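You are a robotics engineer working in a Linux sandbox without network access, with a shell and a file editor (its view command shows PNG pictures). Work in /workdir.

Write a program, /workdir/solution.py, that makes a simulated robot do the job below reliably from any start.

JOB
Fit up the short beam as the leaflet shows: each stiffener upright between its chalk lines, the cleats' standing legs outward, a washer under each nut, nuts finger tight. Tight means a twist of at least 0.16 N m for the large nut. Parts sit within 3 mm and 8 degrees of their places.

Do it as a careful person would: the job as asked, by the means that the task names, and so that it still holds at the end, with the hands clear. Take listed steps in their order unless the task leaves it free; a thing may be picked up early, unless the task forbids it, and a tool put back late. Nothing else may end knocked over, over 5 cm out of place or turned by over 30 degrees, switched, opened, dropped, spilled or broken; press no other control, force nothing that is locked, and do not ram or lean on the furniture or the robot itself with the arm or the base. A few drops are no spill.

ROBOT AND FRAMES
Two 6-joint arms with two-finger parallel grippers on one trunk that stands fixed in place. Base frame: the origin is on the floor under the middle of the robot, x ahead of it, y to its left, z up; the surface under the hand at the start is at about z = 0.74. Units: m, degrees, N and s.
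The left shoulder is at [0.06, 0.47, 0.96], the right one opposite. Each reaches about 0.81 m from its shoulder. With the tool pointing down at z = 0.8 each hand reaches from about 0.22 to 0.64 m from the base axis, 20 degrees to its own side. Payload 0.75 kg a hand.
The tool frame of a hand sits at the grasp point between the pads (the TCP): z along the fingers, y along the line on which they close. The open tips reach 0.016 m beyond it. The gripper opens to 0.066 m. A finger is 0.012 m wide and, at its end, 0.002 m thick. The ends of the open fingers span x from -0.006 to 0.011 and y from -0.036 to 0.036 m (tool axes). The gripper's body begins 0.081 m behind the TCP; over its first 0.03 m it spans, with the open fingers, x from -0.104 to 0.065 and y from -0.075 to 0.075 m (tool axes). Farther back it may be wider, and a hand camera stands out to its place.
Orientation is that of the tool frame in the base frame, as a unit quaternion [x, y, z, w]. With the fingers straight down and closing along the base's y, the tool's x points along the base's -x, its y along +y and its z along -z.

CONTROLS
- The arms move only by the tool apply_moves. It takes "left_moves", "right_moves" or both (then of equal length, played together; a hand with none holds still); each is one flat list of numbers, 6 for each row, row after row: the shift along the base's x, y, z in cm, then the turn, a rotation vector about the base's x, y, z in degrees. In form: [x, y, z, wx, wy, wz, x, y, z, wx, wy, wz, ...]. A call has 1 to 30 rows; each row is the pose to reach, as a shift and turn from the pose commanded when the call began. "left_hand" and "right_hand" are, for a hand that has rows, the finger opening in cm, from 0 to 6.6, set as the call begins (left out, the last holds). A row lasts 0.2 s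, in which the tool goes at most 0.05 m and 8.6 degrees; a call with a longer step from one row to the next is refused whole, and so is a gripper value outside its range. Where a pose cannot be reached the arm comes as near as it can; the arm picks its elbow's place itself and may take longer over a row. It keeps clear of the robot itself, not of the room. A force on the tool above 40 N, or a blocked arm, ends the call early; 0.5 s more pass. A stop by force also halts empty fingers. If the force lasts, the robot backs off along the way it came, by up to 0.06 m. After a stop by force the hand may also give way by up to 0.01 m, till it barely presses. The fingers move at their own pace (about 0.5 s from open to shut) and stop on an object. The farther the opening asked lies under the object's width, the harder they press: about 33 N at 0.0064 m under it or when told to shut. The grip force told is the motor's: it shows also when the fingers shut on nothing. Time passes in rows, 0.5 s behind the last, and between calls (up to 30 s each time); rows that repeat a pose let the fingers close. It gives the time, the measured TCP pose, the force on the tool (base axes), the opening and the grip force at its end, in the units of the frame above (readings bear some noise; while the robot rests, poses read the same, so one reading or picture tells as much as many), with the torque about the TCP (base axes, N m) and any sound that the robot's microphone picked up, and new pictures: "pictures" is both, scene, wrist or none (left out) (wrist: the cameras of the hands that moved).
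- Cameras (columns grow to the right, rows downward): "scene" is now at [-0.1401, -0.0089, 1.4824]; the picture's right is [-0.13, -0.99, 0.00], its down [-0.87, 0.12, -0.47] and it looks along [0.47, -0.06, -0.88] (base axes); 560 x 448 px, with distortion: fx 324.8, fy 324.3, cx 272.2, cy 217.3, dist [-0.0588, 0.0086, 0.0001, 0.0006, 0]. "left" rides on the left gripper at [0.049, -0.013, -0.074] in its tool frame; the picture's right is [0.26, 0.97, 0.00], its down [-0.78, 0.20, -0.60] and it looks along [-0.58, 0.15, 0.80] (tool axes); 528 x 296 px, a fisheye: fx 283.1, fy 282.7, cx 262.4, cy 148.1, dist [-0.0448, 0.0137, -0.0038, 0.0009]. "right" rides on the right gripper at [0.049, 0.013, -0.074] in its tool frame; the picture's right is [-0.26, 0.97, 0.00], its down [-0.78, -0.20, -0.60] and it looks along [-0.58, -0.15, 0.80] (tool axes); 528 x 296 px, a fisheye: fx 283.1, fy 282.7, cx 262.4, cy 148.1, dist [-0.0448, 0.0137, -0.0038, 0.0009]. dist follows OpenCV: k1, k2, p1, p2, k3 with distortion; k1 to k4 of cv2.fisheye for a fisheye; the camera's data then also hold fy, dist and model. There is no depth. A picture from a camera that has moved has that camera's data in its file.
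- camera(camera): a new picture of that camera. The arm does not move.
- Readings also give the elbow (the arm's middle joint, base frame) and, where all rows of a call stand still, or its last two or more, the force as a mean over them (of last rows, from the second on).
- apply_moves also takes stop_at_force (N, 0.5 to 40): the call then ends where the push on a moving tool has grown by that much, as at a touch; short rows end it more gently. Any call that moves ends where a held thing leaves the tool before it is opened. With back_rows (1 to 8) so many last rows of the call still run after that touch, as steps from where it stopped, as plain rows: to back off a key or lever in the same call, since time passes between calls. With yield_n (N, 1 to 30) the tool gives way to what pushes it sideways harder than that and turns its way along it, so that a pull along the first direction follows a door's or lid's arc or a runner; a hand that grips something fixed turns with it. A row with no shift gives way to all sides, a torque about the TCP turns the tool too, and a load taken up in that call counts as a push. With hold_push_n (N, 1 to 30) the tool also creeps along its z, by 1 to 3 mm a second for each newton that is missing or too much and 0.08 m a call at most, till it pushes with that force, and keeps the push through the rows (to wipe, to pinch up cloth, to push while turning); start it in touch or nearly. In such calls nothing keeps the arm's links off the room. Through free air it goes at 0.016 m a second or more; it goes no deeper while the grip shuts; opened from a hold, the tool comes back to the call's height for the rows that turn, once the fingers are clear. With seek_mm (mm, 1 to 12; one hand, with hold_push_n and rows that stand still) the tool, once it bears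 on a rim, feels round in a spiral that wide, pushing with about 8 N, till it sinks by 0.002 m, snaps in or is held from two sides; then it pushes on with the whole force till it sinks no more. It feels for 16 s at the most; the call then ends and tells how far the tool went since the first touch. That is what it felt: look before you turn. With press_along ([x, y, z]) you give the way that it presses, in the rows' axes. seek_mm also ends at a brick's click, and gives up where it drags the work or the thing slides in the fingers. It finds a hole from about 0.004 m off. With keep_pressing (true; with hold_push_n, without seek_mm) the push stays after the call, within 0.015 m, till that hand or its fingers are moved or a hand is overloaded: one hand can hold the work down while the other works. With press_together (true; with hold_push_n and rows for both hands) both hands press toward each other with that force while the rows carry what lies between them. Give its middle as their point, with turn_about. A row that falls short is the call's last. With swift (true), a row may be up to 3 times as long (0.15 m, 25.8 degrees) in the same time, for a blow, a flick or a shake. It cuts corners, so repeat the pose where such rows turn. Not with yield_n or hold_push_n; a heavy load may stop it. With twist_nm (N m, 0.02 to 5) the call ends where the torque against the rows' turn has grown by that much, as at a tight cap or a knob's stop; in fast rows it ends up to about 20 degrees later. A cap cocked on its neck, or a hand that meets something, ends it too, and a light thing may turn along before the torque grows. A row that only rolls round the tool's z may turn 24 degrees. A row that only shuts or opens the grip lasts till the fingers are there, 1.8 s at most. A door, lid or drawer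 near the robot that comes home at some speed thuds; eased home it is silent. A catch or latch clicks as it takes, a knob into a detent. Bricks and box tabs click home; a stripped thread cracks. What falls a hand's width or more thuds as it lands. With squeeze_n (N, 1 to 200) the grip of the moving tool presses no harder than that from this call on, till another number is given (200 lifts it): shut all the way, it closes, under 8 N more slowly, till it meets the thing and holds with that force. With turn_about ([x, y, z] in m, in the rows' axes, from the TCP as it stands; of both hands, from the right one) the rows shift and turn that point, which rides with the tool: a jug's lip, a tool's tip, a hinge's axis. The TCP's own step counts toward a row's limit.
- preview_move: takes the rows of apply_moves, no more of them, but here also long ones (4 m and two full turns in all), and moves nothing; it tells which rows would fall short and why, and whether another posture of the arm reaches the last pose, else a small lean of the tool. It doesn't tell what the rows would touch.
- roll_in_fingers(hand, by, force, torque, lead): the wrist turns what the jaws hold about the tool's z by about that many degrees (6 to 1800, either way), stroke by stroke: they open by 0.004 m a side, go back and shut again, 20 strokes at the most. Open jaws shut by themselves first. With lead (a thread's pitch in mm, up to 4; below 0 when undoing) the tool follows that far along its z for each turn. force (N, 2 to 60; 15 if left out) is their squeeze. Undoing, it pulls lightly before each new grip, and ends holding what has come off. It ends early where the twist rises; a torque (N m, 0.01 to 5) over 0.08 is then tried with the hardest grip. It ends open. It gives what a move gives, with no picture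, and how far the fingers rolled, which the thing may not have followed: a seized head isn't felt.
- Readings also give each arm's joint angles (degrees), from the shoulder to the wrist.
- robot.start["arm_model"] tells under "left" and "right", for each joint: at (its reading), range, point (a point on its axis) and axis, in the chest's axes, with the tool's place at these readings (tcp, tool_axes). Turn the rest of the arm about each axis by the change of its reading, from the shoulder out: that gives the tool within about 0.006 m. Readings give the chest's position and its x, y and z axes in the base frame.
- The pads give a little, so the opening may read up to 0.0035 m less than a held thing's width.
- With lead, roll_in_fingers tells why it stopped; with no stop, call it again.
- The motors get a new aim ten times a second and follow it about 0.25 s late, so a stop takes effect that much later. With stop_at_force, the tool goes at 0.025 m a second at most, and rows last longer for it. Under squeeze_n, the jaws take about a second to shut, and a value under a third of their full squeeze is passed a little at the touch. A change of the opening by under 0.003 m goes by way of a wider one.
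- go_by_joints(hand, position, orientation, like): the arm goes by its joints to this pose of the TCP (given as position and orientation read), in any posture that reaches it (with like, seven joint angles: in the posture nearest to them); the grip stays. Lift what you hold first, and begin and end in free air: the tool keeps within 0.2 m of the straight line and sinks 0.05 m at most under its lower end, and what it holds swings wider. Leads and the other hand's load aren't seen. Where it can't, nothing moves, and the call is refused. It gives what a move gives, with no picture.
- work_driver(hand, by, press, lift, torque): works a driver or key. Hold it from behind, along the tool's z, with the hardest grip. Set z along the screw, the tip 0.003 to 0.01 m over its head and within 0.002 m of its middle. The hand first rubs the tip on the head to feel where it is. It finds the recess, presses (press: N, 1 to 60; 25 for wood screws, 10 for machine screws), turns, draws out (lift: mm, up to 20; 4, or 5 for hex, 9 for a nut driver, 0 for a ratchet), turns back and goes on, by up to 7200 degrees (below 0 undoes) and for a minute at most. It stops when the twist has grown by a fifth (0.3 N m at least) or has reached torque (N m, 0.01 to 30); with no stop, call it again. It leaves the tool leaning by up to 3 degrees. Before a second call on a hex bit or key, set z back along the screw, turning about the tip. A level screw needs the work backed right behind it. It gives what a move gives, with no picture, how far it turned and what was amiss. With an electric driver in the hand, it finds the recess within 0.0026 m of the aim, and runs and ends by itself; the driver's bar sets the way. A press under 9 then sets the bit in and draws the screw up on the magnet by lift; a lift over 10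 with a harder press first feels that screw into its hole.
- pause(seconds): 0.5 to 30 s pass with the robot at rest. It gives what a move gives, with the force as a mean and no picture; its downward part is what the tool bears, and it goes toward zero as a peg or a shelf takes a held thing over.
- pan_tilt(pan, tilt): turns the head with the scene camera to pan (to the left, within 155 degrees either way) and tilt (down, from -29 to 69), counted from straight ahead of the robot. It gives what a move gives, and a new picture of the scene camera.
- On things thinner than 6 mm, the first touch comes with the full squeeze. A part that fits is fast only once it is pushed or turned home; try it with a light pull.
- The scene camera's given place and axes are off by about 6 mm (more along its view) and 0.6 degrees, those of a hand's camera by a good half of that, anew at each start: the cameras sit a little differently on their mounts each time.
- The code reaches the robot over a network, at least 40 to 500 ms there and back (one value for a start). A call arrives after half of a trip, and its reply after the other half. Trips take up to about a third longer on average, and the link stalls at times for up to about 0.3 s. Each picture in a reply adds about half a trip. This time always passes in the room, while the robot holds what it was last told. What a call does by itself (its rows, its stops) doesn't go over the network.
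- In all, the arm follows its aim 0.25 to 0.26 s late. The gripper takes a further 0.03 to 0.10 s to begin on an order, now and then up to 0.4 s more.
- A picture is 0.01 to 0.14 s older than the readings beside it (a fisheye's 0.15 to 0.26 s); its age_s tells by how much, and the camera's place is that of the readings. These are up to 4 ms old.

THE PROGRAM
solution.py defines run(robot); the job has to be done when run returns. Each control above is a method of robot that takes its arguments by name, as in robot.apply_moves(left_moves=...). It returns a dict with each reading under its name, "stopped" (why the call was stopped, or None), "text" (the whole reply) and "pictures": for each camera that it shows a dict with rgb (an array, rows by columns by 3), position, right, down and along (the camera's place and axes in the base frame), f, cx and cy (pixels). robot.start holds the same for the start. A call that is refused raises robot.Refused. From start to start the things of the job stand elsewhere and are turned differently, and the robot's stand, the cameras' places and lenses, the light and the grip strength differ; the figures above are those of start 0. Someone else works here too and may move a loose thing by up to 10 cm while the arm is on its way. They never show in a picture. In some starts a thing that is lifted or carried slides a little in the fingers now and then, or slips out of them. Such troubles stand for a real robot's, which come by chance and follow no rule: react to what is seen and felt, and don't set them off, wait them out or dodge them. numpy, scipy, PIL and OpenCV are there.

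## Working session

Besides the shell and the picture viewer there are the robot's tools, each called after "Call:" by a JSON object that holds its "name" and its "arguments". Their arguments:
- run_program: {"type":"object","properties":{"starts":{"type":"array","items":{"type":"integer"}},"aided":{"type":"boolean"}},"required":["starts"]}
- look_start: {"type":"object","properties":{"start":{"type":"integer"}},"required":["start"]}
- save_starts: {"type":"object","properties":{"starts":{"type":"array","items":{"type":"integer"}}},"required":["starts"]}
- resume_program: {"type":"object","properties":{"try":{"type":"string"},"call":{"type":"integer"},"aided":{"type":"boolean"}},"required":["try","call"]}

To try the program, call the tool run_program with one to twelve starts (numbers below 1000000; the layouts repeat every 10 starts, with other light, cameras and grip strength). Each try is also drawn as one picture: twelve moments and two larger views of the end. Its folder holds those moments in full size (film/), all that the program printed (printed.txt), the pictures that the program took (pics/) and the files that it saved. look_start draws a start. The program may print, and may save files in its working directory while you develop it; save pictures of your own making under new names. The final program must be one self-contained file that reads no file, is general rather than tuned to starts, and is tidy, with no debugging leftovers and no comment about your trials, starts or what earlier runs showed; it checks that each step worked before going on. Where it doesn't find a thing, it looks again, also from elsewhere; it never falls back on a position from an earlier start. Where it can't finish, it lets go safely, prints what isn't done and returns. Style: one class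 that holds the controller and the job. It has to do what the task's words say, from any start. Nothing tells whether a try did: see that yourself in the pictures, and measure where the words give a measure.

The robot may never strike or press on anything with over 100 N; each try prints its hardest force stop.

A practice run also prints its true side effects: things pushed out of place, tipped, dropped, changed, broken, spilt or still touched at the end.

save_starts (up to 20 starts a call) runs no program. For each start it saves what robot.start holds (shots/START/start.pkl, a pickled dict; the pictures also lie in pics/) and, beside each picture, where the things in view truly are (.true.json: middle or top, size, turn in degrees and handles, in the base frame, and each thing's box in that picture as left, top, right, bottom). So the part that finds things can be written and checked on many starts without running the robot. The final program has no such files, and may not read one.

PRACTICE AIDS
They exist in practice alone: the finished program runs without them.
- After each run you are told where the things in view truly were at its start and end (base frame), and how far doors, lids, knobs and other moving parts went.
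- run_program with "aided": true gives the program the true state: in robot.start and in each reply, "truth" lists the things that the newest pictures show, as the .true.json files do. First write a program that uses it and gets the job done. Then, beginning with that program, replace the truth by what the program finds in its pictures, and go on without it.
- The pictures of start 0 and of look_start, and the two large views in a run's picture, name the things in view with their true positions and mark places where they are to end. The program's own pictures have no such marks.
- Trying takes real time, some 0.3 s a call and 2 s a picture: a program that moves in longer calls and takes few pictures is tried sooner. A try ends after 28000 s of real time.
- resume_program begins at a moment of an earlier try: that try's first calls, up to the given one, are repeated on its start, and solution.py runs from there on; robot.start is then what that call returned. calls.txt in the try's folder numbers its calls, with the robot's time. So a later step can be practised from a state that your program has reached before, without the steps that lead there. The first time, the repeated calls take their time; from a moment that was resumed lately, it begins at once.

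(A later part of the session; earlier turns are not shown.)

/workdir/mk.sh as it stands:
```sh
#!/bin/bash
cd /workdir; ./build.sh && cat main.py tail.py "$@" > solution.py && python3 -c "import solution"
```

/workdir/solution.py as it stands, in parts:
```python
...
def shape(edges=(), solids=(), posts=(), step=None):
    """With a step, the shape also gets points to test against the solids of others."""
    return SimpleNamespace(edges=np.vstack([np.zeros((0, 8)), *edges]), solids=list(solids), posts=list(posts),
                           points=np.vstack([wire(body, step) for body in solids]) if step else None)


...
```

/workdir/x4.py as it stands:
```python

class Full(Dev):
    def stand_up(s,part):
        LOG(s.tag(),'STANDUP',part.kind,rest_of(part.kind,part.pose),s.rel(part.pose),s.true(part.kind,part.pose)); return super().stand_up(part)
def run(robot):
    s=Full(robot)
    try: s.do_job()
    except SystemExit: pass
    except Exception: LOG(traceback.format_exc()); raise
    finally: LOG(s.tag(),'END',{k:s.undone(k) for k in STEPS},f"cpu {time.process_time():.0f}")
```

Call:
{"name": "run_program", "arguments": {"starts": [1020,1021,1022,1023,1024,1025,1026,1027,1028,1029]}}

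```text
start 1020: the program ran to its end; ended at 1226 s after 549 calls; force stops 0; side effects: none; picture: runs/043_start1020/film.png
truly, at the start (base frame, m): stiffener plate middle [0.3, 0.295, 0.762], turned -90.0 degrees; end cleat middle [0.418, 0.22, 0.765], turned -128.0 degrees; stiffener plate middle [0.3, -0.395, 0.762], turned -90.0 degrees; end cleat middle [0.492, -0.298, 0.765], turned 25.0 degrees; thick washer middle [0.27, 0.136, 0.758], turned -90.0 degrees; thick washer middle [0.27, 0.082, 0.758], turned -90.0 degrees; thick washer middle [0.27, 0.028, 0.758], turned -90.0 degrees; thick washer middle [0.27, -0.026, 0.758], turned -90.0 degrees; large nut middle [0.35, -0.04, 0.746], turned -119.0 degrees; large nut middle [0.26, -0.122, 0.746], turned -15.0 degrees; large nut middle [0.374, -0.26, 0.746], turned 1.0 degrees; large nut middle [0.236, -0.258, 0.746], turned 17.0 degrees; beam leaflet middle [0.674, 0.011, 0.873], turned -76.0 degrees
truly, at the end (base frame, m): stiffener plate middle [0.445, -0.006, 0.814], turned 0.0 degrees; end cleat middle [0.444, 0.112, 0.82], turned 90.0 degrees; stiffener plate middle [0.446, -0.094, 0.814], turned -180.0 degrees; end cleat middle [0.444, -0.212, 0.82], turned -90.0 degrees; thick washer middle [0.416, 0.1, 0.803], turned -71.0 degrees; thick washer middle [0.473, 0.1, 0.803], turned -15.0 degrees; large nut middle [0.473, 0.1, 0.812], turned 8.0 degrees; large nut middle [0.417, 0.1, 0.812], turned -142.0 degrees; large nut middle [0.473, -0.2, 0.812], turned 147.0 degrees; large nut middle [0.417, -0.2, 0.812], turned -147.0 degrees
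The beam is fitted up.

start 1021: the program ran to its end; ended at 1156 s after 569 calls; force stops 0; side effects: none; picture: runs/043_start1021/film.png
truly, at the start (base frame, m): stiffener plate middle [0.35, 0.345, 0.762], turned -90.0 degrees; end cleat middle [0.452, 0.301, 0.765], turned 29.0 degrees; stiffener plate middle [0.35, -0.345, 0.762], turned -90.0 degrees; end cleat middle [0.535, -0.289, 0.765], turned 69.0 degrees; thick washer middle [0.32, 0.186, 0.758], turned -90.0 degrees; thick washer middle [0.32, 0.132, 0.758], turned -90.0 degrees; thick washer middle [0.32, 0.078, 0.758], turned -90.0 degrees; thick washer middle [0.32, 0.024, 0.758], turned -90.0 degrees; large nut middle [0.364, -0.045, 0.746], turned 138.0 degrees; large nut middle [0.437, -0.223, 0.746], turned 18.0 degrees; large nut middle [0.379, -0.2, 0.746], turned 13.0 degrees; large nut middle [0.433, -0.307, 0.746], turned 30.0 degrees
truly, at the end (base frame, m): stiffener plate middle [0.496, 0.044, 0.814], turned 1.0 degrees; end cleat middle [0.495, 0.164, 0.82], turned 90.0 degrees; stiffener plate middle [0.494, -0.045, 0.814], turned -180.0 degrees; end cleat middle [0.494, -0.162, 0.82], turned -90.0 degrees; thick washer middle [0.523, 0.15, 0.803], turned -71.0 degrees; thick washer middle [0.466, 0.15, 0.803], turned -22.0 degrees; large nut middle [0.523, 0.15, 0.812], turned -150.0 degrees; large nut middle [0.523, -0.15, 0.812], turned 28.0 degrees; large nut middle [0.467, 0.15, 0.812], turned -111.0 degrees; large nut middle [0.467, -0.15, 0.812], turned -152.0 degrees
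The beam is fitted up.

start 1022: the program ran to its end; ended at 1450 s after 568 calls; force stops 0; side effects: none; picture: runs/043_start1022/film.png
truly, at the start (base frame, m): stiffener plate middle [0.35, 0.345, 0.762], turned -90.0 degrees; end cleat middle [0.498, 0.371, 0.765], turned -33.0 degrees; stiffener plate middle [0.35, -0.345, 0.762], turned -90.0 degrees; end cleat middle [0.535, -0.323, 0.765], turned 140.0 degrees; thick washer middle [0.32, 0.186, 0.758], turned -90.0 degrees; thick washer middle [0.32, 0.132, 0.758], turned -90.0 degrees; thick washer middle [0.32, 0.078, 0.758], turned -90.0 degrees; thick washer middle [0.32, 0.024, 0.758], turned -90.0 degrees; large nut middle [0.368, -0.045, 0.746], turned 85.0 degrees; large nut middle [0.292, -0.077, 0.746], turned 35.0 degrees; large nut middle [0.388, -0.178, 0.746], turned 31.0 degrees; large nut middle [0.315, -0.186, 0.746], turned 89.0 degrees
truly, at the end (base frame, m): stiffener plate middle [0.494, 0.045, 0.814], turned 0.0 degrees; end cleat middle [0.495, 0.163, 0.82], turned 90.0 degrees; stiffener plate middle [0.494, -0.045, 0.814], turned -180.0 degrees; end cleat middle [0.495, -0.163, 0.82], turned -88.0 degrees; thick washer middle [0.467, 0.15, 0.803], turned -61.0 degrees; thick washer middle [0.524, 0.149, 0.803], turned -23.0 degrees; large nut middle [0.523, 0.15, 0.812], turned -22.0 degrees; large nut middle [0.467, 0.15, 0.812], turned -175.0 degrees; large nut middle [0.523, -0.15, 0.812], turned -158.0 degrees; large nut middle [0.467, -0.15, 0.812], turned -146.0 degrees
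Trouble: the left arm's move ended early: stopped in row 9 (left hand): the held thing left the tool; the commanded pose is now the measured one
Trouble: the right arm's move ended early: stopped in row 9 (right hand): the held thing left the tool; the commanded pose is now the measured one
The beam is fitted up.

start 1023: the program ran to its end; ended at 1169 s after 578 calls; force stops 1, the hardest at 40 N; side effects: none; picture: runs/043_start1023/film.png
truly, at the start (base frame, m): stiffener plate middle [0.3, 0.295, 0.762], turned -90.0 degrees; end cleat middle [0.449, 0.306, 0.765], turned -14.0 degrees; stiffener plate middle [0.3, -0.395, 0.762], turned -90.0 degrees; end cleat middle [0.408, -0.35, 0.765], turned -76.0 degrees; thick washer middle [0.27, 0.136, 0.758], turned -90.0 degrees; thick washer middle [0.27, 0.082, 0.758], turned -90.0 degrees; thick washer middle [0.27, 0.028, 0.758], turned -90.0 degrees; thick washer middle [0.27, -0.026, 0.758], turned -90.0 degrees; large nut middle [0.308, -0.089, 0.746], turned -19.0 degrees; large nut middle [0.267, -0.15, 0.746], turned -5.0 degrees; large nut middle [0.352, -0.259, 0.746], turned 3.0 degrees; large nut middle [0.266, -0.24, 0.746], turned 26.0 degrees; beam leaflet middle [0.665, -0.001, 0.873], turned -89.0 degrees
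truly, at the end (base frame, m): stiffener plate middle [0.444, -0.005, 0.814], turned 0.0 degrees; end cleat middle [0.445, 0.113, 0.82], turned 90.0 degrees; stiffener plate middle [0.446, -0.094, 0.814], turned -180.0 degrees; end cleat middle [0.444, -0.212, 0.82], turned -90.0 degrees; thick washer middle [0.474, 0.1, 0.803], turned -39.0 degrees; thick washer middle [0.417, 0.101, 0.803], turned -21.0 degrees; thick washer middle [0.417, -0.201, 0.803], turned 174.0 degrees; large nut middle [0.473, 0.1, 0.812], turned 88.0 degrees; large nut middle [0.417, 0.1, 0.812], turned -176.0 degrees; large nut middle [0.473, -0.2, 0.812], turned 143.0 degrees; large nut middle [0.417, -0.2, 0.812], turned -151.0 degrees
Trouble: the left arm's move ended early: stopped in row 3 (left hand): the force on the tool passed its limit at 40 N (the readings are from after the stop); the commanded pose is now the measured one
The beam is fitted up.

start 1024: the program ran to its end; ended at 1800 s after 681 calls; force stops 1, the hardest at 40 N; side effects: none; picture: runs/043_start1024/film.png
truly, at the start (base frame, m): stiffener plate middle [0.4, 0.345, 0.762], turned -90.0 degrees; end cleat middle [0.637, 0.306, 0.765], turned -43.0 degrees; stiffener plate middle [0.4, -0.345, 0.762], turned -90.0 degrees; end cleat middle [0.605, -0.297, 0.765], turned 125.0 degrees; thick washer middle [0.37, 0.186, 0.758], turned -90.0 degrees; thick washer middle [0.37, 0.132, 0.758], turned -90.0 degrees; thick washer middle [0.37, 0.078, 0.758], turned -90.0 degrees; thick washer middle [0.37, 0.024, 0.758], turned -90.0 degrees; large nut middle [0.447, 0.019, 0.746], turned -14.0 degrees; large nut middle [0.359, -0.055, 0.746], turned 44.0 degrees; large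 nut middle [0.437, -0.167, 0.746], turned 52.0 degrees; large nut middle [0.47, -0.298, 0.746], turned 29.0 degrees
truly, at the end (base frame, m): stiffener plate middle [0.545, 0.046, 0.814], turned 1.0 degrees; end cleat middle [0.545, 0.163, 0.82], turned 90.0 degrees; stiffener plate middle [0.544, -0.046, 0.814], turned -180.0 degrees; end cleat middle [0.545, -0.163, 0.82], turned -90.0 degrees; thick washer middle [0.517, 0.151, 0.803], turned -33.0 degrees; thick washer middle [0.573, 0.15, 0.803], turned -37.0 degrees; large nut middle [0.573, 0.15, 0.812], turned -7.0 degrees; large nut middle [0.517, 0.15, 0.812], turned 150.0 degrees; large nut middle [0.517, -0.15, 0.812], turned 160.0 degrees; large nut middle [0.573, -0.15, 0.812], turned 109.0 degrees
The beam is fitted up.

start 1025: the program ran to its end; ended at 990 s after 467 calls; force stops 0; side effects: none; picture: runs/043_start1025/film.png
truly, at the start (base frame, m): stiffener plate middle [0.3, 0.295, 0.762], turned -90.0 degrees; end cleat middle [0.568, 0.253, 0.765], turned -166.0 degrees; stiffener plate middle [0.3, -0.395, 0.762], turned -90.0 degrees; end cleat middle [0.415, -0.321, 0.765], turned 19.0 degrees; thick washer middle [0.27, 0.136, 0.758], turned -90.0 degrees; thick washer middle [0.27, 0.082, 0.758], turned -90.0 degrees; thick washer middle [0.27, 0.028, 0.758], turned -90.0 degrees; thick washer middle [0.27, -0.026, 0.758], turned -90.0 degrees; large nut middle [0.324, -0.02, 0.746], turned 15.0 degrees; large nut middle [0.345, -0.222, 0.746], turned 42.0 degrees; large nut middle [0.219, -0.161, 0.746], turned 24.0 degrees; large nut middle [0.224, -0.222, 0.746], turned 33.0 degrees; beam leaflet middle [0.663, -0.114, 0.873], turned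 -92.0 degrees
truly, at the end (base frame, m): stiffener plate middle [0.445, -0.006, 0.814], turned 0.0 degrees; end cleat middle [0.445, 0.114, 0.82], turned 90.0 degrees; stiffener plate middle [0.444, -0.094, 0.814], turned -179.0 degrees; end cleat middle [0.446, -0.212, 0.82], turned -90.0 degrees; thick washer middle [0.473, 0.1, 0.803], turned -31.0 degrees; thick washer middle [0.417, 0.1, 0.803], turned -21.0 degrees; thick washer middle [0.417, -0.2, 0.803], turned -166.0 degrees; large nut middle [0.473, 0.1, 0.812], turned 124.0 degrees; large nut middle [0.473, -0.2, 0.812], turned -158.0 degrees; large nut middle [0.417, 0.1, 0.812], turned -89.0 degrees; large nut middle [0.417, -0.2, 0.812], turned 26.0 degrees
The beam is fitted up.

start 1026: the program ran to its end; ended at 2335 s after 997 calls; force stops 2, the hardest at 68 N; side effects: none; picture: runs/043_start1026/film.png
truly, at the start (base frame, m): stiffener plate middle [0.45, 0.245, 0.762], turned -90.0 degrees; end cleat middle [0.667, 0.215, 0.765], turned -101.0 degrees; stiffener plate middle [0.45, -0.445, 0.762], turned -90.0 degrees; end cleat middle [0.601, -0.422, 0.765], turned -73.0 degrees; thick washer middle [0.42, 0.086, 0.758], turned -90.0 degrees; thick washer middle [0.42, 0.032, 0.758], turned -90.0 degrees; thick washer middle [0.42, -0.022, 0.758], turned -90.0 degrees; thick washer middle [0.42, -0.076, 0.758], turned -90.0 degrees; large nut middle [0.381, -0.146, 0.746], turned -72.0 degrees; large nut middle [0.37, -0.203, 0.746], turned 27.0 degrees; large nut middle [0.436, -0.243, 0.746], turned 1.0 degrees; large nut middle [0.504, -0.333, 0.746], turned 15.0 degrees
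truly, at the end (base frame, m): stiffener plate middle [0.595, -0.055, 0.814], turned 180.0 degrees; end cleat middle [0.594, 0.062, 0.82], turned 89.0 degrees; stiffener plate middle [0.596, -0.144, 0.814], turned -180.0 degrees; end cleat middle [0.594, -0.263, 0.82], turned -90.0 degrees; thick washer middle [0.566, 0.049, 0.803], turned -80.0 degrees; thick washer middle [0.623, 0.051, 0.803], turned -94.0 degrees; large nut middle [0.623, 0.05, 0.812], turned -43.0 degrees; large nut middle [0.567, 0.05, 0.812], turned -48.0 degrees; large nut middle [0.567, -0.25, 0.812], turned 131.0 degrees; large nut middle [0.623, -0.25, 0.812], turned 37.0 degrees
The beam is fitted up.

start 1027: the program ran to its end; ended at 2257 s after 959 calls; force stops 5, the hardest at 46 N; side effects: none; picture: runs/043_start1027/film.png
truly, at the start (base frame, m): stiffener plate middle [0.45, 0.295, 0.762], turned -90.0 degrees; end cleat middle [0.706, 0.299, 0.765], turned 25.0 degrees; stiffener plate middle [0.45, -0.395, 0.762], turned -90.0 degrees; end cleat middle [0.699, -0.393, 0.765], turned 112.0 degrees; thick washer middle [0.42, 0.136, 0.758], turned -90.0 degrees; thick washer middle [0.42, 0.082, 0.758], turned -90.0 degrees; thick washer middle [0.42, 0.028, 0.758], turned -90.0 degrees; thick washer middle [0.42, -0.026, 0.758], turned -90.0 degrees; large nut middle [0.474, -0.004, 0.746], turned 156.0 degrees; large nut middle [0.377, -0.107, 0.746], turned 18.0 degrees; large nut middle [0.503, -0.078, 0.747], turned 44.0 degrees; large nut middle [0.539, -0.298, 0.746], turned 44.0 degrees
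truly, at the end (base frame, m): stiffener plate middle [0.595, -0.005, 0.814], turned 180.0 degrees; end cleat middle [0.594, 0.113, 0.82], turned 90.0 degrees; stiffener plate middle [0.595, -0.095, 0.814], turned 180.0 degrees; end cleat middle [0.595, -0.213, 0.82], turned -90.0 degrees; thick washer middle [0.623, 0.1, 0.803], turned -101.0 degrees; thick washer middle [0.566, 0.1, 0.803], turned -62.0 degrees; thick washer middle [0.567, -0.2, 0.803], turned -146.0 degrees; large nut middle [0.567, 0.1, 0.812], turned -155.0 degrees; large nut middle [0.567, -0.2, 0.812], turned 134.0 degrees; large nut middle [0.623, 0.1, 0.812], turned 82.0 degrees; large nut middle [0.623, -0.2, 0.812], turned 31.0 degrees
Trouble: the hand did not get to the nut
Trouble: the left arm's move ended early: stopped in row 7 (left hand): the force on the tool passed its limit at 40 N (the readings are from after the stop); the commanded pose is now the measured one
Trouble: the left arm's move ended early: stopped in row 5 (left hand): the force on the tool passed its limit at 46 N (the readings are from after the stop); the commanded pose is now the measured one
Trouble: the left arm's move ended early: stopped in row 5 (left hand): the force on the tool passed its limit at 40 N (the readings are from after the stop); the commanded pose is now the measured one
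The beam is fitted up.

start 1028: the program ran to its end; ended at 1954 s after 924 calls; force stops 1, the hardest at 40 N; side effects: none; picture: runs/043_start1028/film.png
truly, at the start (base frame, m): stiffener plate middle [0.45, 0.345, 0.762], turned -90.0 degrees; end cleat middle [0.62, 0.324, 0.765], turned -178.0 degrees; stiffener plate middle [0.45, -0.345, 0.762], turned -90.0 degrees; end cleat middle [0.602, -0.367, 0.765], turned -100.0 degrees; thick washer middle [0.42, 0.186, 0.758], turned -90.0 degrees; thick washer middle [0.42, 0.132, 0.758], turned -90.0 degrees; thick washer middle [0.42, 0.078, 0.758], turned -90.0 degrees; thick washer middle [0.42, 0.024, 0.758], turned -90.0 degrees; large nut middle [0.461, -0.12, 0.746], turned 8.0 degrees; large nut middle [0.498, -0.01, 0.746], turned 49.0 degrees; large nut middle [0.469, -0.2, 0.746], turned 37.0 degrees; large nut middle [0.499, -0.276, 0.746], turned 164.0 degrees
truly, at the end (base frame, m): stiffener plate middle [0.595, 0.046, 0.814], turned 0.0 degrees; end cleat middle [0.595, 0.164, 0.82], turned 90.0 degrees; stiffener plate middle [0.595, -0.045, 0.814], turned -180.0 degrees; end cleat middle [0.594, -0.163, 0.82], turned -89.0 degrees; thick washer middle [0.566, 0.15, 0.803], turned 19.0 degrees; thick washer middle [0.623, 0.151, 0.803], turned -90.0 degrees; thick washer middle [0.567, -0.151, 0.803], turned -132.0 degrees; large nut middle [0.567, 0.15, 0.812], turned 58.0 degrees; large nut middle [0.623, 0.15, 0.812], turned 77.0 degrees; large nut middle [0.567, -0.15, 0.812], turned 124.0 degrees; large nut middle [0.623, -0.15, 0.812], turned 137.0 degrees
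Trouble: the nut would not go in
The beam is fitted up.

start 1029: the program ran to its end; ended at 1314 s after 509 calls; force stops 0; side effects: none; picture: runs/043_start1029/film.png
truly, at the start (base frame, m): stiffener plate middle [0.35, 0.395, 0.762], turned -90.0 degrees; end cleat middle [0.627, 0.36, 0.765], turned 97.0 degrees; stiffener plate middle [0.35, -0.295, 0.762], turned -90.0 degrees; end cleat middle [0.459, -0.188, 0.765], turned 5.0 degrees; thick washer middle [0.32, 0.236, 0.758], turned -90.0 degrees; thick washer middle [0.32, 0.182, 0.758], turned -90.0 degrees; thick washer middle [0.32, 0.128, 0.758], turned -90.0 degrees; thick washer middle [0.32, 0.074, 0.758], turned -90.0 degrees; large nut middle [0.344, 0.014, 0.746], turned 169.0 degrees; large nut middle [0.381, 0.081, 0.746], turned 11.0 degrees; large nut middle [0.374, -0.167, 0.746], turned 6.0 degrees; large nut middle [0.27, -0.122, 0.746], turned 82.0 degrees; beam leaflet middle [0.74, 0.06, 0.873], turned -77.0 degrees
truly, at the end (base frame, m): stiffener plate middle [0.495, 0.095, 0.814], turned 0.0 degrees; end cleat middle [0.495, 0.212, 0.82], turned 89.0 degrees; stiffener plate middle [0.495, 0.005, 0.814], turned 180.0 degrees; end cleat middle [0.494, -0.112, 0.82], turned -90.0 degrees; thick washer middle [0.467, 0.199, 0.803], turned -63.0 degrees; thick washer middle [0.522, 0.2, 0.803], turned -68.0 degrees; thick washer middle [0.467, -0.099, 0.803], turned 110.0 degrees; large nut middle [0.467, 0.2, 0.812], turned -45.0 degrees; large nut middle [0.523, 0.2, 0.812], turned 138.0 degrees; large nut middle [0.523, -0.1, 0.812], turned 147.0 degrees; large nut middle [0.467, -0.1, 0.812], turned -144.0 degrees
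The beam is fitted up.
```

```bash
cd /workdir && cmp solution.py clean_v3.py && python3 - <<'E'
import cv2,glob,numpy as np
tiles=[]
for k in range(1020,1030):
    f=sorted(glob.glob(f'runs/043_start{k}/film/*.png'))[-1]; im=cv2.imread(f); h,w=im.shape[:2]
    c=im[int(h*.2):int(h*.72),int(w*.12):int(w*.88)]; c=cv2.resize(c,(640,350),interpolation=cv2.INTER_CUBIC).copy()
    cv2.putText(c,str(k),(5,25),0,0.9,(0,255,255),2); tiles.append(c)
cv2.imwrite('v/end43a.png',np.vstack([np.hstack(tiles[i:i+2]) for i in (0,2,4)]))
cv2.imwrite('v/end43b.png',np.vstack([np.hstack(tiles[i:i+2]) for i in (6,8)]))
E
ls runs/043_start1026/pics | wc -l; ls runs/043_start1026/pics | head -5; cat src/h_nuts.py
```

```text
344
000_left.json
000_left.png
000_right.json
000_right.png
000_scene.json

    # ------------------------------------------------------------ nuts

    def best_strokes(self, nut):
        """The grip that turns a seated nut furthest in a stroke. Where room is short it holds the nut higher, opens
        less and rolls at the ends, for the jaws turn a nut back that has not come half way to its next flat."""
        point, solids, options = self.seat_of(nut)[:3, 3], self.solids(nut), []
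        for opening, higher in ((0.036, 0), (0.032, 0), (0.033, 0.0015), (0.032, 0.003)):
            for grip in sorted(grips_for("nut"), key=lambda grip: grip.cost):
                if options and grip.cost / 4 + 0.25 > cheapest(options).cost:
                    break
                grip.pose = shifted(grip.pose, higher * UP)
                if not (turns := self.sweep(grip, point, opening, solids, 0.008, 0.002 - 0.001 * (opening < 0.035))):
                    continue
                way = SimpleNamespace(grip=grip, opening=opening, turns=turns, low=turns[0], high=turns[1])
                for _ in range(16):
                    free = [way.high - way.low < FAIR_STROKE and self.room(grip.hand, opening, tool, solids) > 0.0003
                            for tool in (on_nut(way, point, way.low - DEG), on_nut(way, point, way.high + DEG))]
                    way.low, way.high = way.low - free[0] * DEG, way.high + free[1] * DEG
                span = way.high - way.low + 0.01
                way.rolled = max(turns[0] - way.low, way.high - turns[1])
                way.step = (20 if span > 2 and grip.cost < 0.1 else 7.5) * DEG
                way.cost = (1 / min(span, 4.2) + 20 * max(SHORT_STROKE - span, 0) + 4 * max(FAIR_STROKE - span, 0)
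                            + 3 * way.rolled + grip.cost / 4 + 150 * higher)
                options.append(way)
            if options and cheapest(options).cost < 1.2:
                break
        return cheapest(options)

    def sight_nut(self, pic, nut, share=0.6):
        """Measures the nut's height and turn on its stud. Returns whether it is there."""
        seat = self.seat_of(nut)
        for doubt in (0.0012, 0.005):
            fits = [search(pic, SHAPES["nut"], level((*seat[:2, 3], nut.pose[2, 3]), yaw_of(nut.pose) + turn * DEG),
                           spread_of((0.0004, 0.0004, doubt), (0.7, 0.7, 5)), self.solids(nut), tries=2)
                    for turn in (0, 15, -15, 30)]
            fit = max(filter(None, fits), key=lambda fit: fit.value, default=None)
            if fit and fit.share > share and apart(fit.pose, seat) < 0.0015 and fit.pose[2, 3] > seat[2, 3] - 0.0015:
                nut.pose = level(fit.pose[:3, 3], yaw_of(fit.pose))
                return True
        return False

    def find_nut(self, hand, nut):
        """Like sight_nut, but with a second look from further back; a nut that has gone is a fault."""
        if not self.sight_nut(self.look(hand), nut):
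            here = self.tool(hand)
            self.move(hand, self.view_of(hand, here, 0.03), 0.012, look=True)
            if not self.sight_nut(self.look(hand), nut):
                self.lose(nut, nut.pose[:3, 3])
                raise RuntimeError("a nut is not on its stud")
            self.move(hand, here, 0.008)

    def twist_felt(self, hand):
        """The torque with which a nut holds against the hand, from the wrist's last joint."""
        along = read_pose(self.reply, hand)[:3, 2]
        return (np.dot(self.reply[hand + "_moment"], -along) - WRIST_FRICTION) / -along[2]

    def stroke(self, nut, way, start, end, step, press=0.0):
        """Turns the gripped nut clockwise, following its thread. Returns whether it met a hard stop."""
        hand, top = way.grip.hand, nut.pose[:3, 3] - press * UP
        poses = [on_nut(way, top - PITCH * (start - turn) / (2 * np.pi) * UP, turn)
                 for turn in np.linspace(start, end, int(np.ceil((start - end) / step)) + 1)[1:]]
        before = yaw_of(self.tool(hand) @ inverse(way.grip.pose))
        limit = {} if way.rolled else {"twist_nm": TIGHT + 0.1}
        stop = self.follow(hand, poses, free=False, swift=step > 8 * DEG, **limit)
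        turned = (before - yaw_of(self.tool(hand) @ inverse(way.grip.pose)) + 0.3) % (2 * np.pi) - 0.3
        nut.pose = screwed(nut.pose, turned)
        return bool(stop and "torque" in stop), start - turned if stop else end

    def tighten(self, nut, way, start, lag):
        """Turns the gripped nut in small steps till it holds hard; a rolled grip feels no twist and takes one step."""
        if way.rolled or lag > 20 * DEG:
            end = max(start - np.clip(36 * DEG - lag, 6 * DEG, 15 * DEG), way.low)
            return self.stroke(nut, way, start, end, 7.5 * DEG)
        hard, turn, felt = False, start, 0.0
        while turn > way.low + DEG and not hard:
            end = max(turn - np.clip((TIGHT + 0.05 - felt) / 0.033, 3, 8) * DEG, way.low)
            stopped, turn = self.stroke(nut, way, turn, end, 4 * DEG)
            felt = self.twist_felt(way.grip.hand)
            hard = stopped or felt > TIGHT
        return hard, turn

    def start_nut(self, hand, index, grip):
        """Turns the nut that was just set on a stud as far as the hand can, pressing, and lets it go."""
        arm, facts = self.arms[hand], KINDS["nut"]
        nut, now = arm.part, yaw_of(self.tool(hand) @ inverse(grip.pose))
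        nut.seat, nut.stray = index, False
        nut.pose = level(self.seat_of(nut)[:3, 3] + (facts.entry - facts.probe) * UP, now)
        low, high = self.sweep(grip, nut.pose[:3, 3], facts.release, self.solids(nut), 0.006) or (now, now)
        low, arm.part = now - (now - low + 0.2) % (2 * np.pi) + 0.2, None
        if low < now - DEG:
            way = SimpleNamespace(grip=grip, turns=(low, now), rolled=0)
            self.stroke(nut, way, now, max(low, now - 5.5), 7.5 * DEG, PRESS)
        self.relax(hand, facts.release)

    def turn_back(self, nut, way, now, snug, look=False):
        """Opens and turns to the next stroke's start: on the nut's flats if they leave room, else as far as it goes.
        Gives that turn, and how far the nut lags behind it."""
        flats = way.high + 2 * DEG - (way.high + 2 * DEG - yaw_of(nut.pose)) % (60 * DEG)
        start = flats if flats > way.low + (3 if snug else 50) * DEG else way.high
        if look or abs(start - now) > 4 * DEG or self.arms[way.grip.hand].opening < 0.01:
            turns = np.linspace(now, start, int(abs(start - now) / way.step) + 2)
            self.follow(way.grip.hand, [on_nut(way, nut.pose[:3, 3], turn) for turn in turns], way.opening, wait=2,
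                        look=look, swift=way.step > 8 * DEG)
        return start, (flats - start) % (60 * DEG)

    def close_on(self, nut, way, turn):
        """Grips a nut on its stud. A finger that has ridden onto it is lifted off and brought down anew."""
        hand, goal = way.grip.hand, on_nut(way, nut.pose[:3, 3], turn)
        for _ in range(3):
            self.settle(hand, goal, 0.0012, 2)
            if np.linalg.norm(gap(self.tool(hand), goal)[:3]) < 0.0035:
                if self.shut(way.grip):
                    return
                self.relax(hand, way.opening)
            self.move(hand, shifted(goal, 0.014 * UP), 0.008)
            self.settle(hand, shifted(goal, 0.012 * UP))
            self.move(hand, goal, 0.004)
        raise RuntimeError("the fingers missed a nut")

    def run_down(self, nut):
        """Runs a nut down its stud, stroke by stroke, till it holds against the hand without giving way."""
        facts, way = KINDS["nut"], self.best_strokes(nut)
        if not way:
            raise RuntimeError("no hand can turn a nut")
        hand, now, seen = way.grip.hand, way.turns[1], None
        self.use(hand)
        self.travel(hand, shifted(on_nut(way, nut.pose[:3, 3], now), 0.015 * UP), opening=way.opening)
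        lowest, unseen, idle, firm, snug, hard, effort = np.inf, np.inf, 0.0, 0, False, False, 0.0
        while idle < 4 * np.pi:
            if unseen > 2 or snug or hard:
                now, _ = self.turn_back(nut, way, now, snug, look=True)
                self.find_nut(hand, nut)
                height = nut.pose[2, 3] - self.seat_of(nut)[2, 3]
                if snug and -2 * DEG < wrap(seen - yaw_of(nut.pose), 60 * DEG) < 4 * DEG and height < 0.0015:
                    firm += 2 * hard or 10 * DEG < effort < 50 * DEG
                else:
                    firm = 0
                if firm > 1:
                    nut.tight = True
                    return self.move(hand, self.view_of(hand, self.tool(hand), 0.025), 0.012)
                if height < lowest - 0.0004:
                    lowest, idle = height, 0.0
                seen, unseen = yaw_of(nut.pose), 0.0
            height = nut.pose[2, 3] - self.seat_of(nut)[2, 3]
            snug = not unseen and height < 0.0008 + 0.0003 * (snug or hard) + 0.00005 * idle
            start, lag = self.turn_back(nut, way, now, snug)
            self.close_on(nut, way, start)
            nut.pose = screwed(nut.pose, wrap(lag, 60 * DEG))
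            press = PRESS * (height > facts.entry - facts.probe - 0.002)
            if snug:
                hard, now = self.tighten(nut, way, start, lag)
            else:
                end = max(way.low, start - max(height - 0.0003, 0.0001) / PITCH * 2 * np.pi)
                hard, now = self.stroke(nut, way, start, end, 7.5 * DEG if press else way.step, press)
            if hard or press or snug:
                self.relax(hand, way.opening)
            if not self.arms[hand].aim_known:
                self.jump(hand, on_nut(way, nut.pose[:3, 3], now))
            effort, low = lag + start - now, nut.pose[2, 3] - self.seat_of(nut)[2, 3] < 0.001
            unseen, idle = np.inf if low else unseen + effort, idle + max(start - now, 0.3)
        raise RuntimeError("a nut does not run down tight")
```

View /workdir/v/end43a.png

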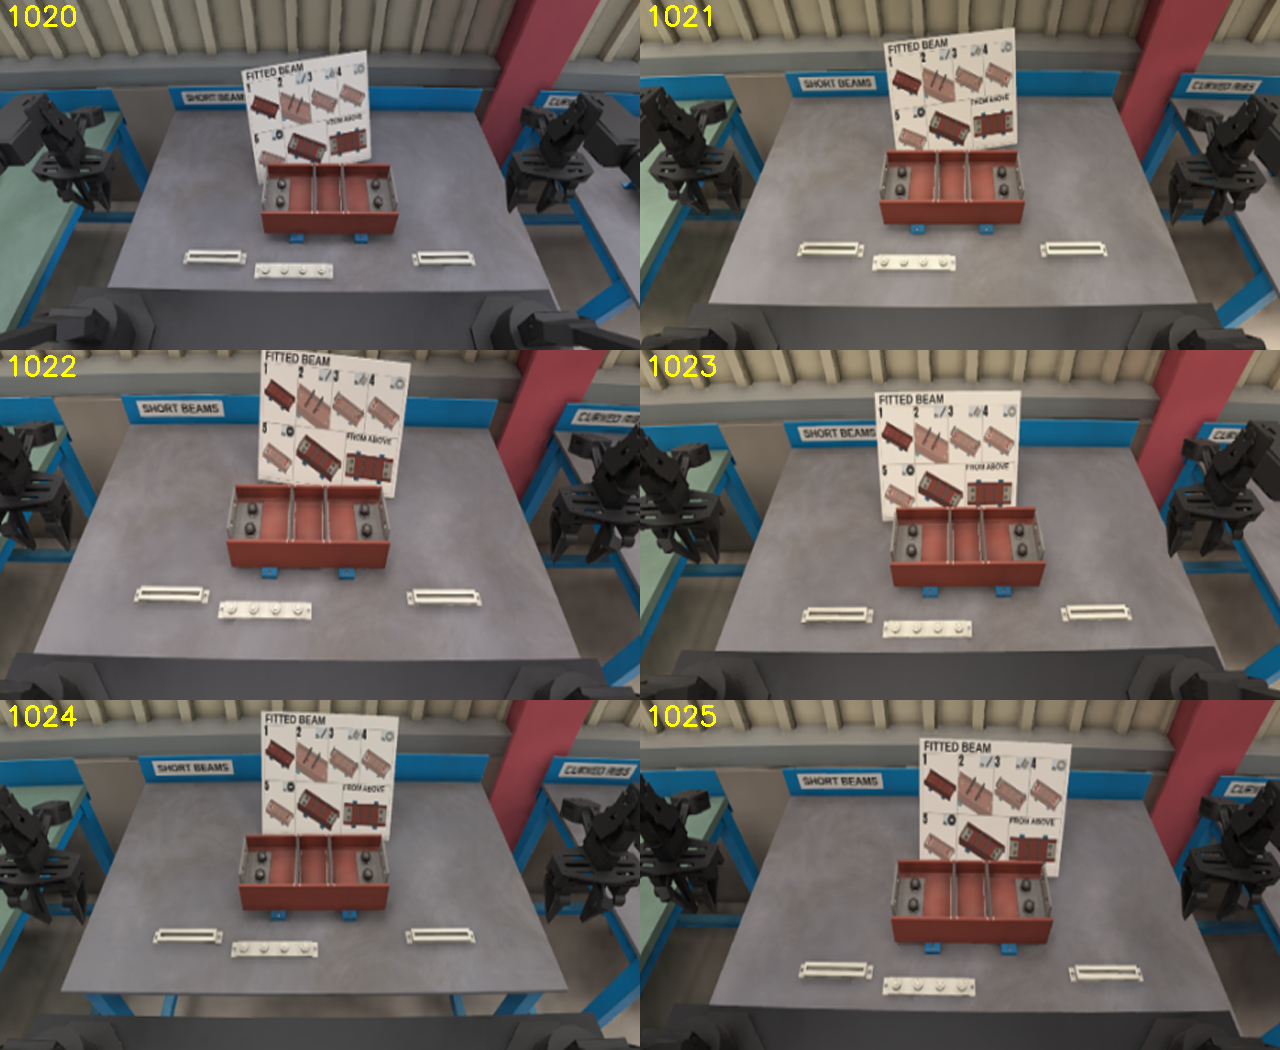

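View /workdir/v/end43b.png

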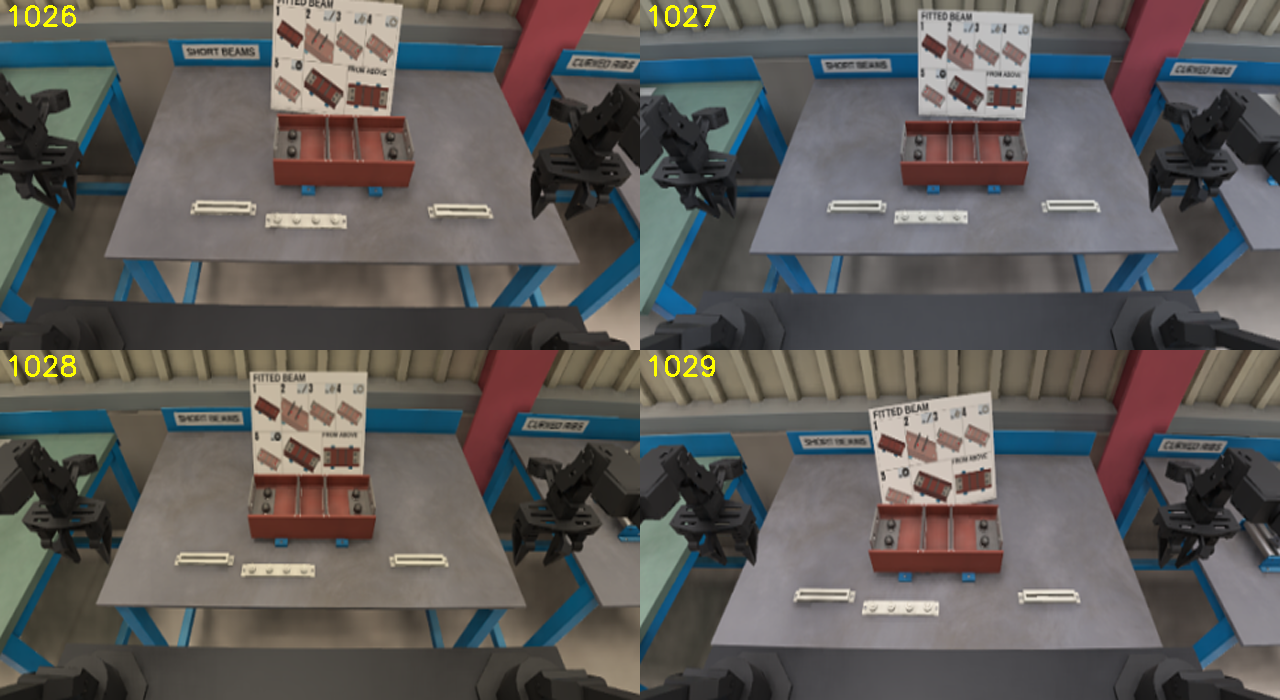

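```bash
cd /workdir && cat t19.py; grep -h "passed its limit" runs/03[2-7]*/dev.txt /dev/null | sed 's/.*limit at \([0-9]*\) N.*/\1/' | sort -n | uniq -c; grep -l "limit at [5-9][0-9] N" runs/03[2-7]*/dev.txt | while read f; do echo == $f; grep -B3 -A2 "limit at [5-9][0-9] N" $f | cut -c1-200; done | head -70
```

```text
import sys,pickle,numpy as np
# total true turn of each nut from its placing to the end
def load(run):
    f=open(f'runs/{run}/log.pkl','rb')
    while 1:
        try: n,kw,r=pickle.load(f); yield n,kw,r.get('truth'),r
        except EOFError: return
for run in sys.argv[1:]:
    tr={}
    for i,(n,kw,T,r) in enumerate(load(run)):
        for t in T or []:
            if t['name']=='large nut' and 0.80<t['foot_top_z'][0]<0.8215 and t['tilt']<6:
                k=next((k for k in tr if np.hypot(k[0]-t['centre'][0],k[1]-t['centre'][1])<0.01),tuple(t['centre'][:2]))
                s=tr.setdefault(k,[])
                if not s or s[-1][1:]!=(t['yaw'],t['foot_top_z'][0]): s.append((i,t['yaw'],t['foot_top_z'][0]))
    for k,s in tr.items():
        print(run,k,' '.join(f"{i}:{y:.0f}/{z*1000-800:.0f}" for i,y,z in s[:4]),'...',' '.join(f"{i}:{y:.0f}/{z*1000-800:.0f}" for i,y,z in s[-3:]),'| d',f"{(s[0][1]-s[-1][1]+180)%360-180:.0f}")
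      3 40
      2 51
      2 52
      2 54
      2 55
      2 56
      2 57
      2 58
== runs/037_start91/dev.txt
39/181s  see True nofit [-121.1  365.9   -8.4] y90 L90 moved [-0.6  0.1  0. ] beam nofit true [0.35, 0.345] z0.743 y-90 t0
44/193s  grasp w 0.0375 27.5 off [ 0.   1.7 -0.2]
44/193s HANDOVER left
   !45 stopped in row 4 (left hand): the force on the tool passed its limit at 57 N (the readings are from after the 
PRINT Trouble: the left arm's move ended early: stopped in row 4 (left hand): the force on the tool passed its limit at 57 N (the readings are from after the stop); the commanded pose is now the measu
45/194s PUTASIDE left
   !46 stopped in row 5 (left hand): the force on the tool passed its limit at 51 N (the readings are from after the 
PRINT Trouble: the left arm's move ended early: stopped in row 5 (left hand): the force on the tool passed its limit at 51 N (the readings are from after the stop); the commanded pose is now the measu
46/199s PUTASIDE left
   !47 stopped in row 6 (left hand): the force on the tool passed its limit at 58 N (the readings are from after the 
PRINT Trouble: the left arm's move ended early: stopped in row 6 (left hand): the force on the tool passed its limit at 58 N (the readings are from after the stop); the commanded pose is now the measu
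47/204s PUTASIDE left
   !48 stopped in row 5 (left hand): the force on the tool passed its limit at 55 N (the readings are from after the 
PRINT Trouble: the left arm's move ended early: stopped in row 5 (left hand): the force on the tool passed its limit at 55 N (the readings are from after the stop); the commanded pose is now the measu
48/209s PUTASIDE left
   !49 stopped in row 5 (left hand): the force on the tool passed its limit at 52 N (the readings are from after the 
PRINT Trouble: the left arm's move ended early: stopped in row 5 (left hand): the force on the tool passed its limit at 52 N (the readings are from after the stop); the commanded pose is now the measu
49/214s PUTASIDE left
   !50 stopped in row 5 (left hand): the force on the tool passed its limit at 56 N (the readings are from after the 
PRINT Stopped: the left arm's move ended early: stopped in row 5 (left hand): the force on the tool passed its limit at 56 N (the readings are from after the stop); the commanded pose is now the measu
PRINT Not done: 2 x stiffener, 2 x cleat, 4 x washer, 4 x nut
50/219s END {'stiffener': 2, 'cleat': 2, 'washer': 4, 'nut': 4} cpu 92
== runs/037_start98/dev.txt
25/131s  see True nofit [-121.2  364.6   -8.2] y90 L90 moved [ 2.6 -0.7 -0.1] beam nofit true [0.45, 0.345] z0.743 y-90 t0
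28/141s  grasp w 0.0365 29.0 off [ 0.4  1.1 -0.1]
28/141s HANDOVER left
   !29 stopped in row 4 (left hand): the force on the tool passed its limit at 54 N (the readings are from after the 
PRINT Trouble: the left arm's move ended early: stopped in row 4 (left hand): the force on the tool passed its limit at 54 N (the readings are from after the stop); the commanded pose is now the measu
34/151s notice stiffener []
35/154s  see True s0.95 q0.81 n166 [-145.2  344.8   -9.7] y90 moved [ 0.2  1.5 -0.6] beam nofit true [0.45, 0.345] z0.743 y-90 t0
```

View /workdir/runs/043_start1026/film.png

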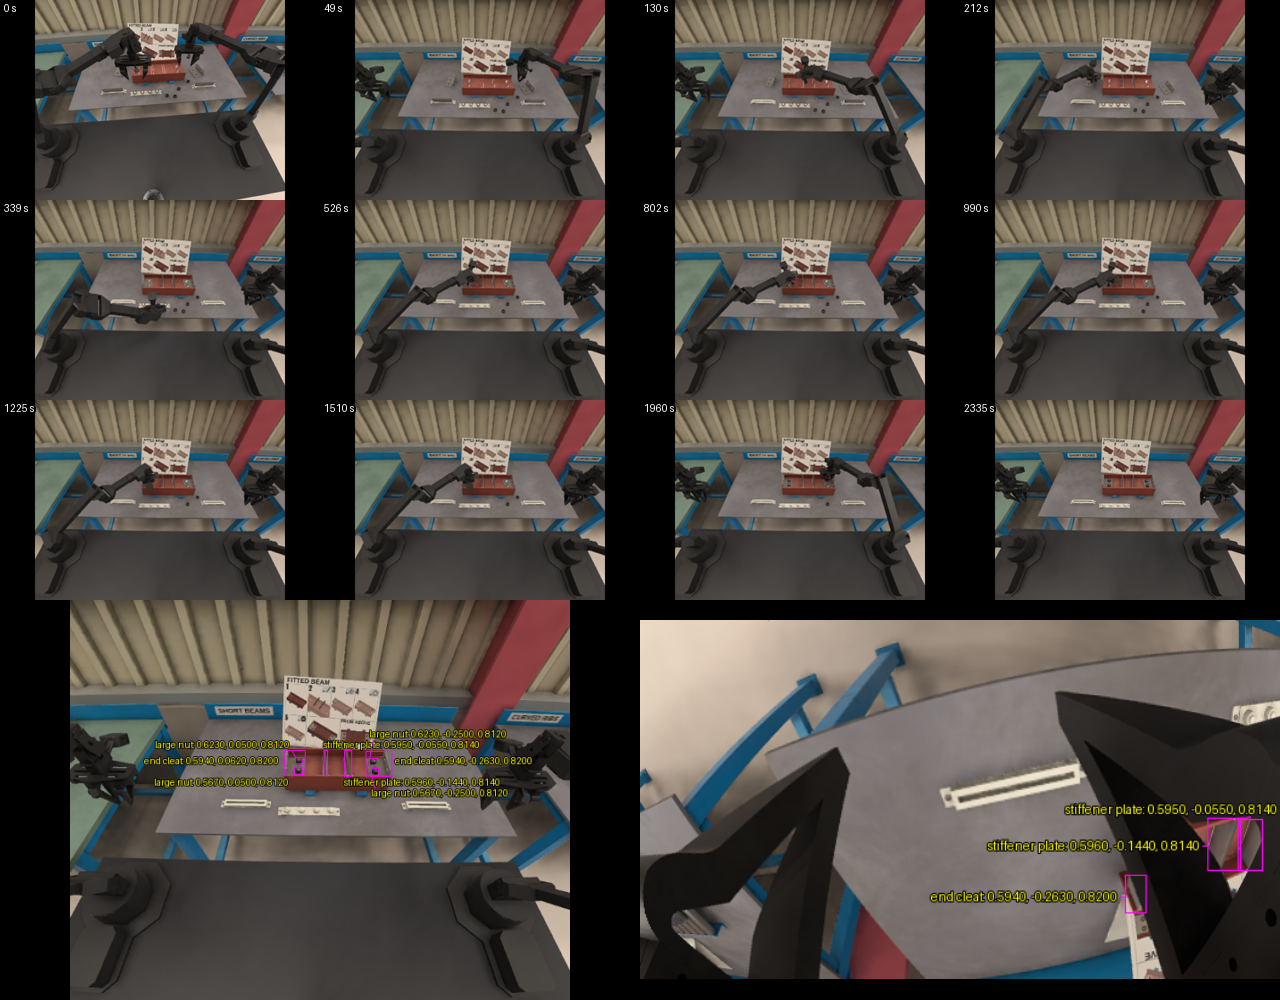

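```bash
cd /workdir && ./mk.sh x4.py && cmp main.py clean_v3.py
```

```text
(no output)
```

Call:
{"name": "resume_program", "arguments": {"try": "043_start1026", "call": 1, "aided": true}}

```text
start 1026: the program ran to its end; ended at 2229 s after 927 calls; force stops 0; side effects: none; picture: runs/044_start1026/film.png
truly, at the start (base frame, m): stiffener plate middle [0.45, 0.245, 0.762], turned -90.0 degrees; end cleat middle [0.667, 0.215, 0.765], turned -101.0 degrees; stiffener plate middle [0.45, -0.445, 0.762], turned -90.0 degrees; end cleat middle [0.601, -0.422, 0.765], turned -73.0 degrees; thick washer middle [0.42, 0.086, 0.758], turned -90.0 degrees; thick washer middle [0.42, 0.032, 0.758], turned -90.0 degrees; thick washer middle [0.42, -0.022, 0.758], turned -90.0 degrees; thick washer middle [0.42, -0.076, 0.758], turned -90.0 degrees; large nut middle [0.381, -0.146, 0.746], turned -72.0 degrees; large nut middle [0.37, -0.203, 0.746], turned 27.0 degrees; large nut middle [0.436, -0.243, 0.746], turned 1.0 degrees; large nut middle [0.504, -0.333, 0.746], turned 15.0 degrees
truly, at the end (base frame, m): stiffener plate middle [0.595, -0.055, 0.814], turned 180.0 degrees; end cleat middle [0.595, 0.062, 0.82], turned 89.0 degrees; stiffener plate middle [0.595, -0.145, 0.814], turned 180.0 degrees; end cleat middle [0.595, -0.262, 0.82], turned -90.0 degrees; thick washer middle [0.566, 0.05, 0.803], turned -77.0 degrees; thick washer middle [0.624, 0.05, 0.803], turned -75.0 degrees; large nut middle [0.623, 0.05, 0.812], turned -49.0 degrees; large nut middle [0.567, 0.05, 0.812], turned -47.0 degrees; large nut middle [0.567, -0.25, 0.812], turned 132.0 degrees; large nut middle [0.623, -0.25, 0.812], turned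 38.0 degrees
Trouble: the fingers missed a nut
The beam is fitted up.
```

```bash
cd /workdir && cp clean_v3.py solution.py && d=$(ls -d runs/044*) && grep -B2 -A1 "passed its limit" $d/dev.txt | cut -c1-220; python3 t19.py $(basename $d); grep -n "strokes\|PRINT\|END" $d/dev.txt | cut -c1-200
```

```text
044_start1026 (0.623, 0.05) 223:-39/17 224:-46/17 225:-47/17 230:-48/17 ... 387:-44/5 388:-47/5 396:-49/5 | d 10
044_start1026 (0.567, 0.05) 413:-32/17 414:-68/17 423:-73/17 424:-121/17 ... 641:-47/5 643:-46/5 655:-47/5 | d 15
044_start1026 (0.623, -0.25) 679:50/17 680:-81/17 686:-143/16 691:157/16 ... 824:45/5 825:41/5 831:38/5 | d 12
044_start1026 (0.567, -0.25) 847:146/17 848:-4/17 849:-154/16 850:-169/16 ... 911:138/5 912:136/5 919:132/5 | d 14
131:226/577s  strokes left t40 [-14.5   1.5   1.5  17.5] op0.032 2s
166:416/1013s  strokes left t-20 [-213.4 -197.4 -184.4 -168.4] op0.032 3s
178:PRINT Trouble: the fingers missed a nut
179:557/1369s  strokes left t-20 [-213.5 -197.5 -184.5 -168.5] op0.032 3s
200:682/1681s  strokes right t10 [-53.3 -53.3  18.7  18.7] op0.036 1s
230:852/2074s  strokes right t0 [-139.2 -139.2  185.8  185.8] op0.036 0s
243:PRINT The beam is fitted up.
244:927/2228s END {'stiffener': 0, 'cleat': 0, 'washer': 0, 'nut': 0} cpu 116
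```

```bash
cd /workdir && cmp solution.py clean_v3.py && cmp solution.py runs/043_start1020/solution.py && echo "solution.py is the file tried in run 043" && python3 -c "import solution" && awk 'length>120' solution.py | wc -l && grep -c "^class " solution.py; grep -n "#" solution.py | grep -v "# ---" | cut -c1-150; grep -n " T " runs/044_start1026/dev.txt | cut -c1-260 | tail -14; python3 t19.py 033_start86 037_start96 | sed 's/ .*|/ |/'
```

```text
solution.py is the file tried in run 043
0
1
240:# An edge is a table of samples: place (3), step to the next sample (3), is-a-bright-line, weight.
241:# A solid is a convex body with its planes and corners. A post is a cylinder, whose outline depends on the view.
326:# The beam's frame lies under its middle, on the bearers, with y along it.
357:# The frame of any other thing lies in the middle of its underside.
436:# How a part can come to rest: upright first. A cleat may also lie on its back, or stand like a tent.
558:# The hand in the tool frame; a finger's y counts outward from the jaw's face.
1735:    # A way is a grip with the tool's pose at one place, and a cost.
152:366/918s   nut True z0.8 d[-0.1  0.   0.2] 25  z0.806 y5 t0 | T 7>10:8w26
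153:373/929s   nut True z0.5 d[ 0.1 -0.  -0.1] 1  z0.806 y-26 t0 | T 15>21:13w23
154:380/942s   nut True z0.5 d[-0.1  0.3  0.1] 1  z0.805 y-40 t0 | T 15>14:50w24
155:386/952s   nut True z-0.0 d[ 0.1 -0.2 -0.5] 0  z0.805 y-43 t0 | T 6>3:43w24
156:391/960s   nut True z0.2 d[ 0.  -0.1  0.5] -28  z0.805 y-47 t0 | T 6>3:24w27
157:399/971s   nut True z0.4 d[-0.1  0.   0.3] -26  z0.805 y-49 t0 | T 10>2:14w27
190:658/1624s   nut True z0.4 d[ 0. -0. -0.] 14  z0.805 y-47 t0 | T 15>1:52w24
191:666/1637s   nut True z0.3 d[-0. -0. -0.] 13  z0.805 y-47 t0 | T 15>0:47w25
218:804/1988s   nut True z0.4 d[-0.1  0.  -0.1] 0  z0.806 y157 t0 | T 8>8:2w23 8>8:-3w23 8>8:-0w23 8>8:5w23 7>7:-8w23 8>8:-3w23 8>8:0w23 5>5:-4w23
219:816/2004s   nut True z0.1 d[ 0. -0.  0.] 0  z0.806 y97 t0 | T 8>8:-2w23 8>8:-2w23 8>8:-8w23 8>8:9w23 6>6:4w23 8>8:-6w23 8>8:-6w23 6>6:-1w23
220:828/2022s   nut True z-0.2 d[-0.   0.1  0. ] 1  z0.805 y41 t0 | T 8>8:-7w23 8>8:-8w23 8>8:-4w23 8>8:1w23 8>8:2w23 8>7:13w23 5>5:11w23 5>4:40w23
221:834/2030s   nut True z-0.1 d[-0.   0.   0.1] 3  z0.805 y38 t0 | T 8>3:36w24
238:915/2203s   nut True z0.0 d[ 0.1 -0.2 -0. ] 0  z0.805 y136 t0 | T 8>8:2w23 8>8:-6w23 8>8:-4w23 8>8:1w23 8>8:1w23 8>7:-0w23 8>9:2w23 8>8:1w23 8>8:5w23 7>7:-0w23 8>8:11w23 6>5:18w23 3>2:32w23
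240:923/2213s   nut True z0.0 d[-0.   0.1  0. ] -0  z0.805 y132 t0 | T 8>4:-20!w23
033_start86 | d 9
033_start86 | d 16
033_start86 | d 13
033_start86 | d 14
037_start96 | d 6
037_start96 | d -20
037_start96 | d 12
037_start96 | d 6
```

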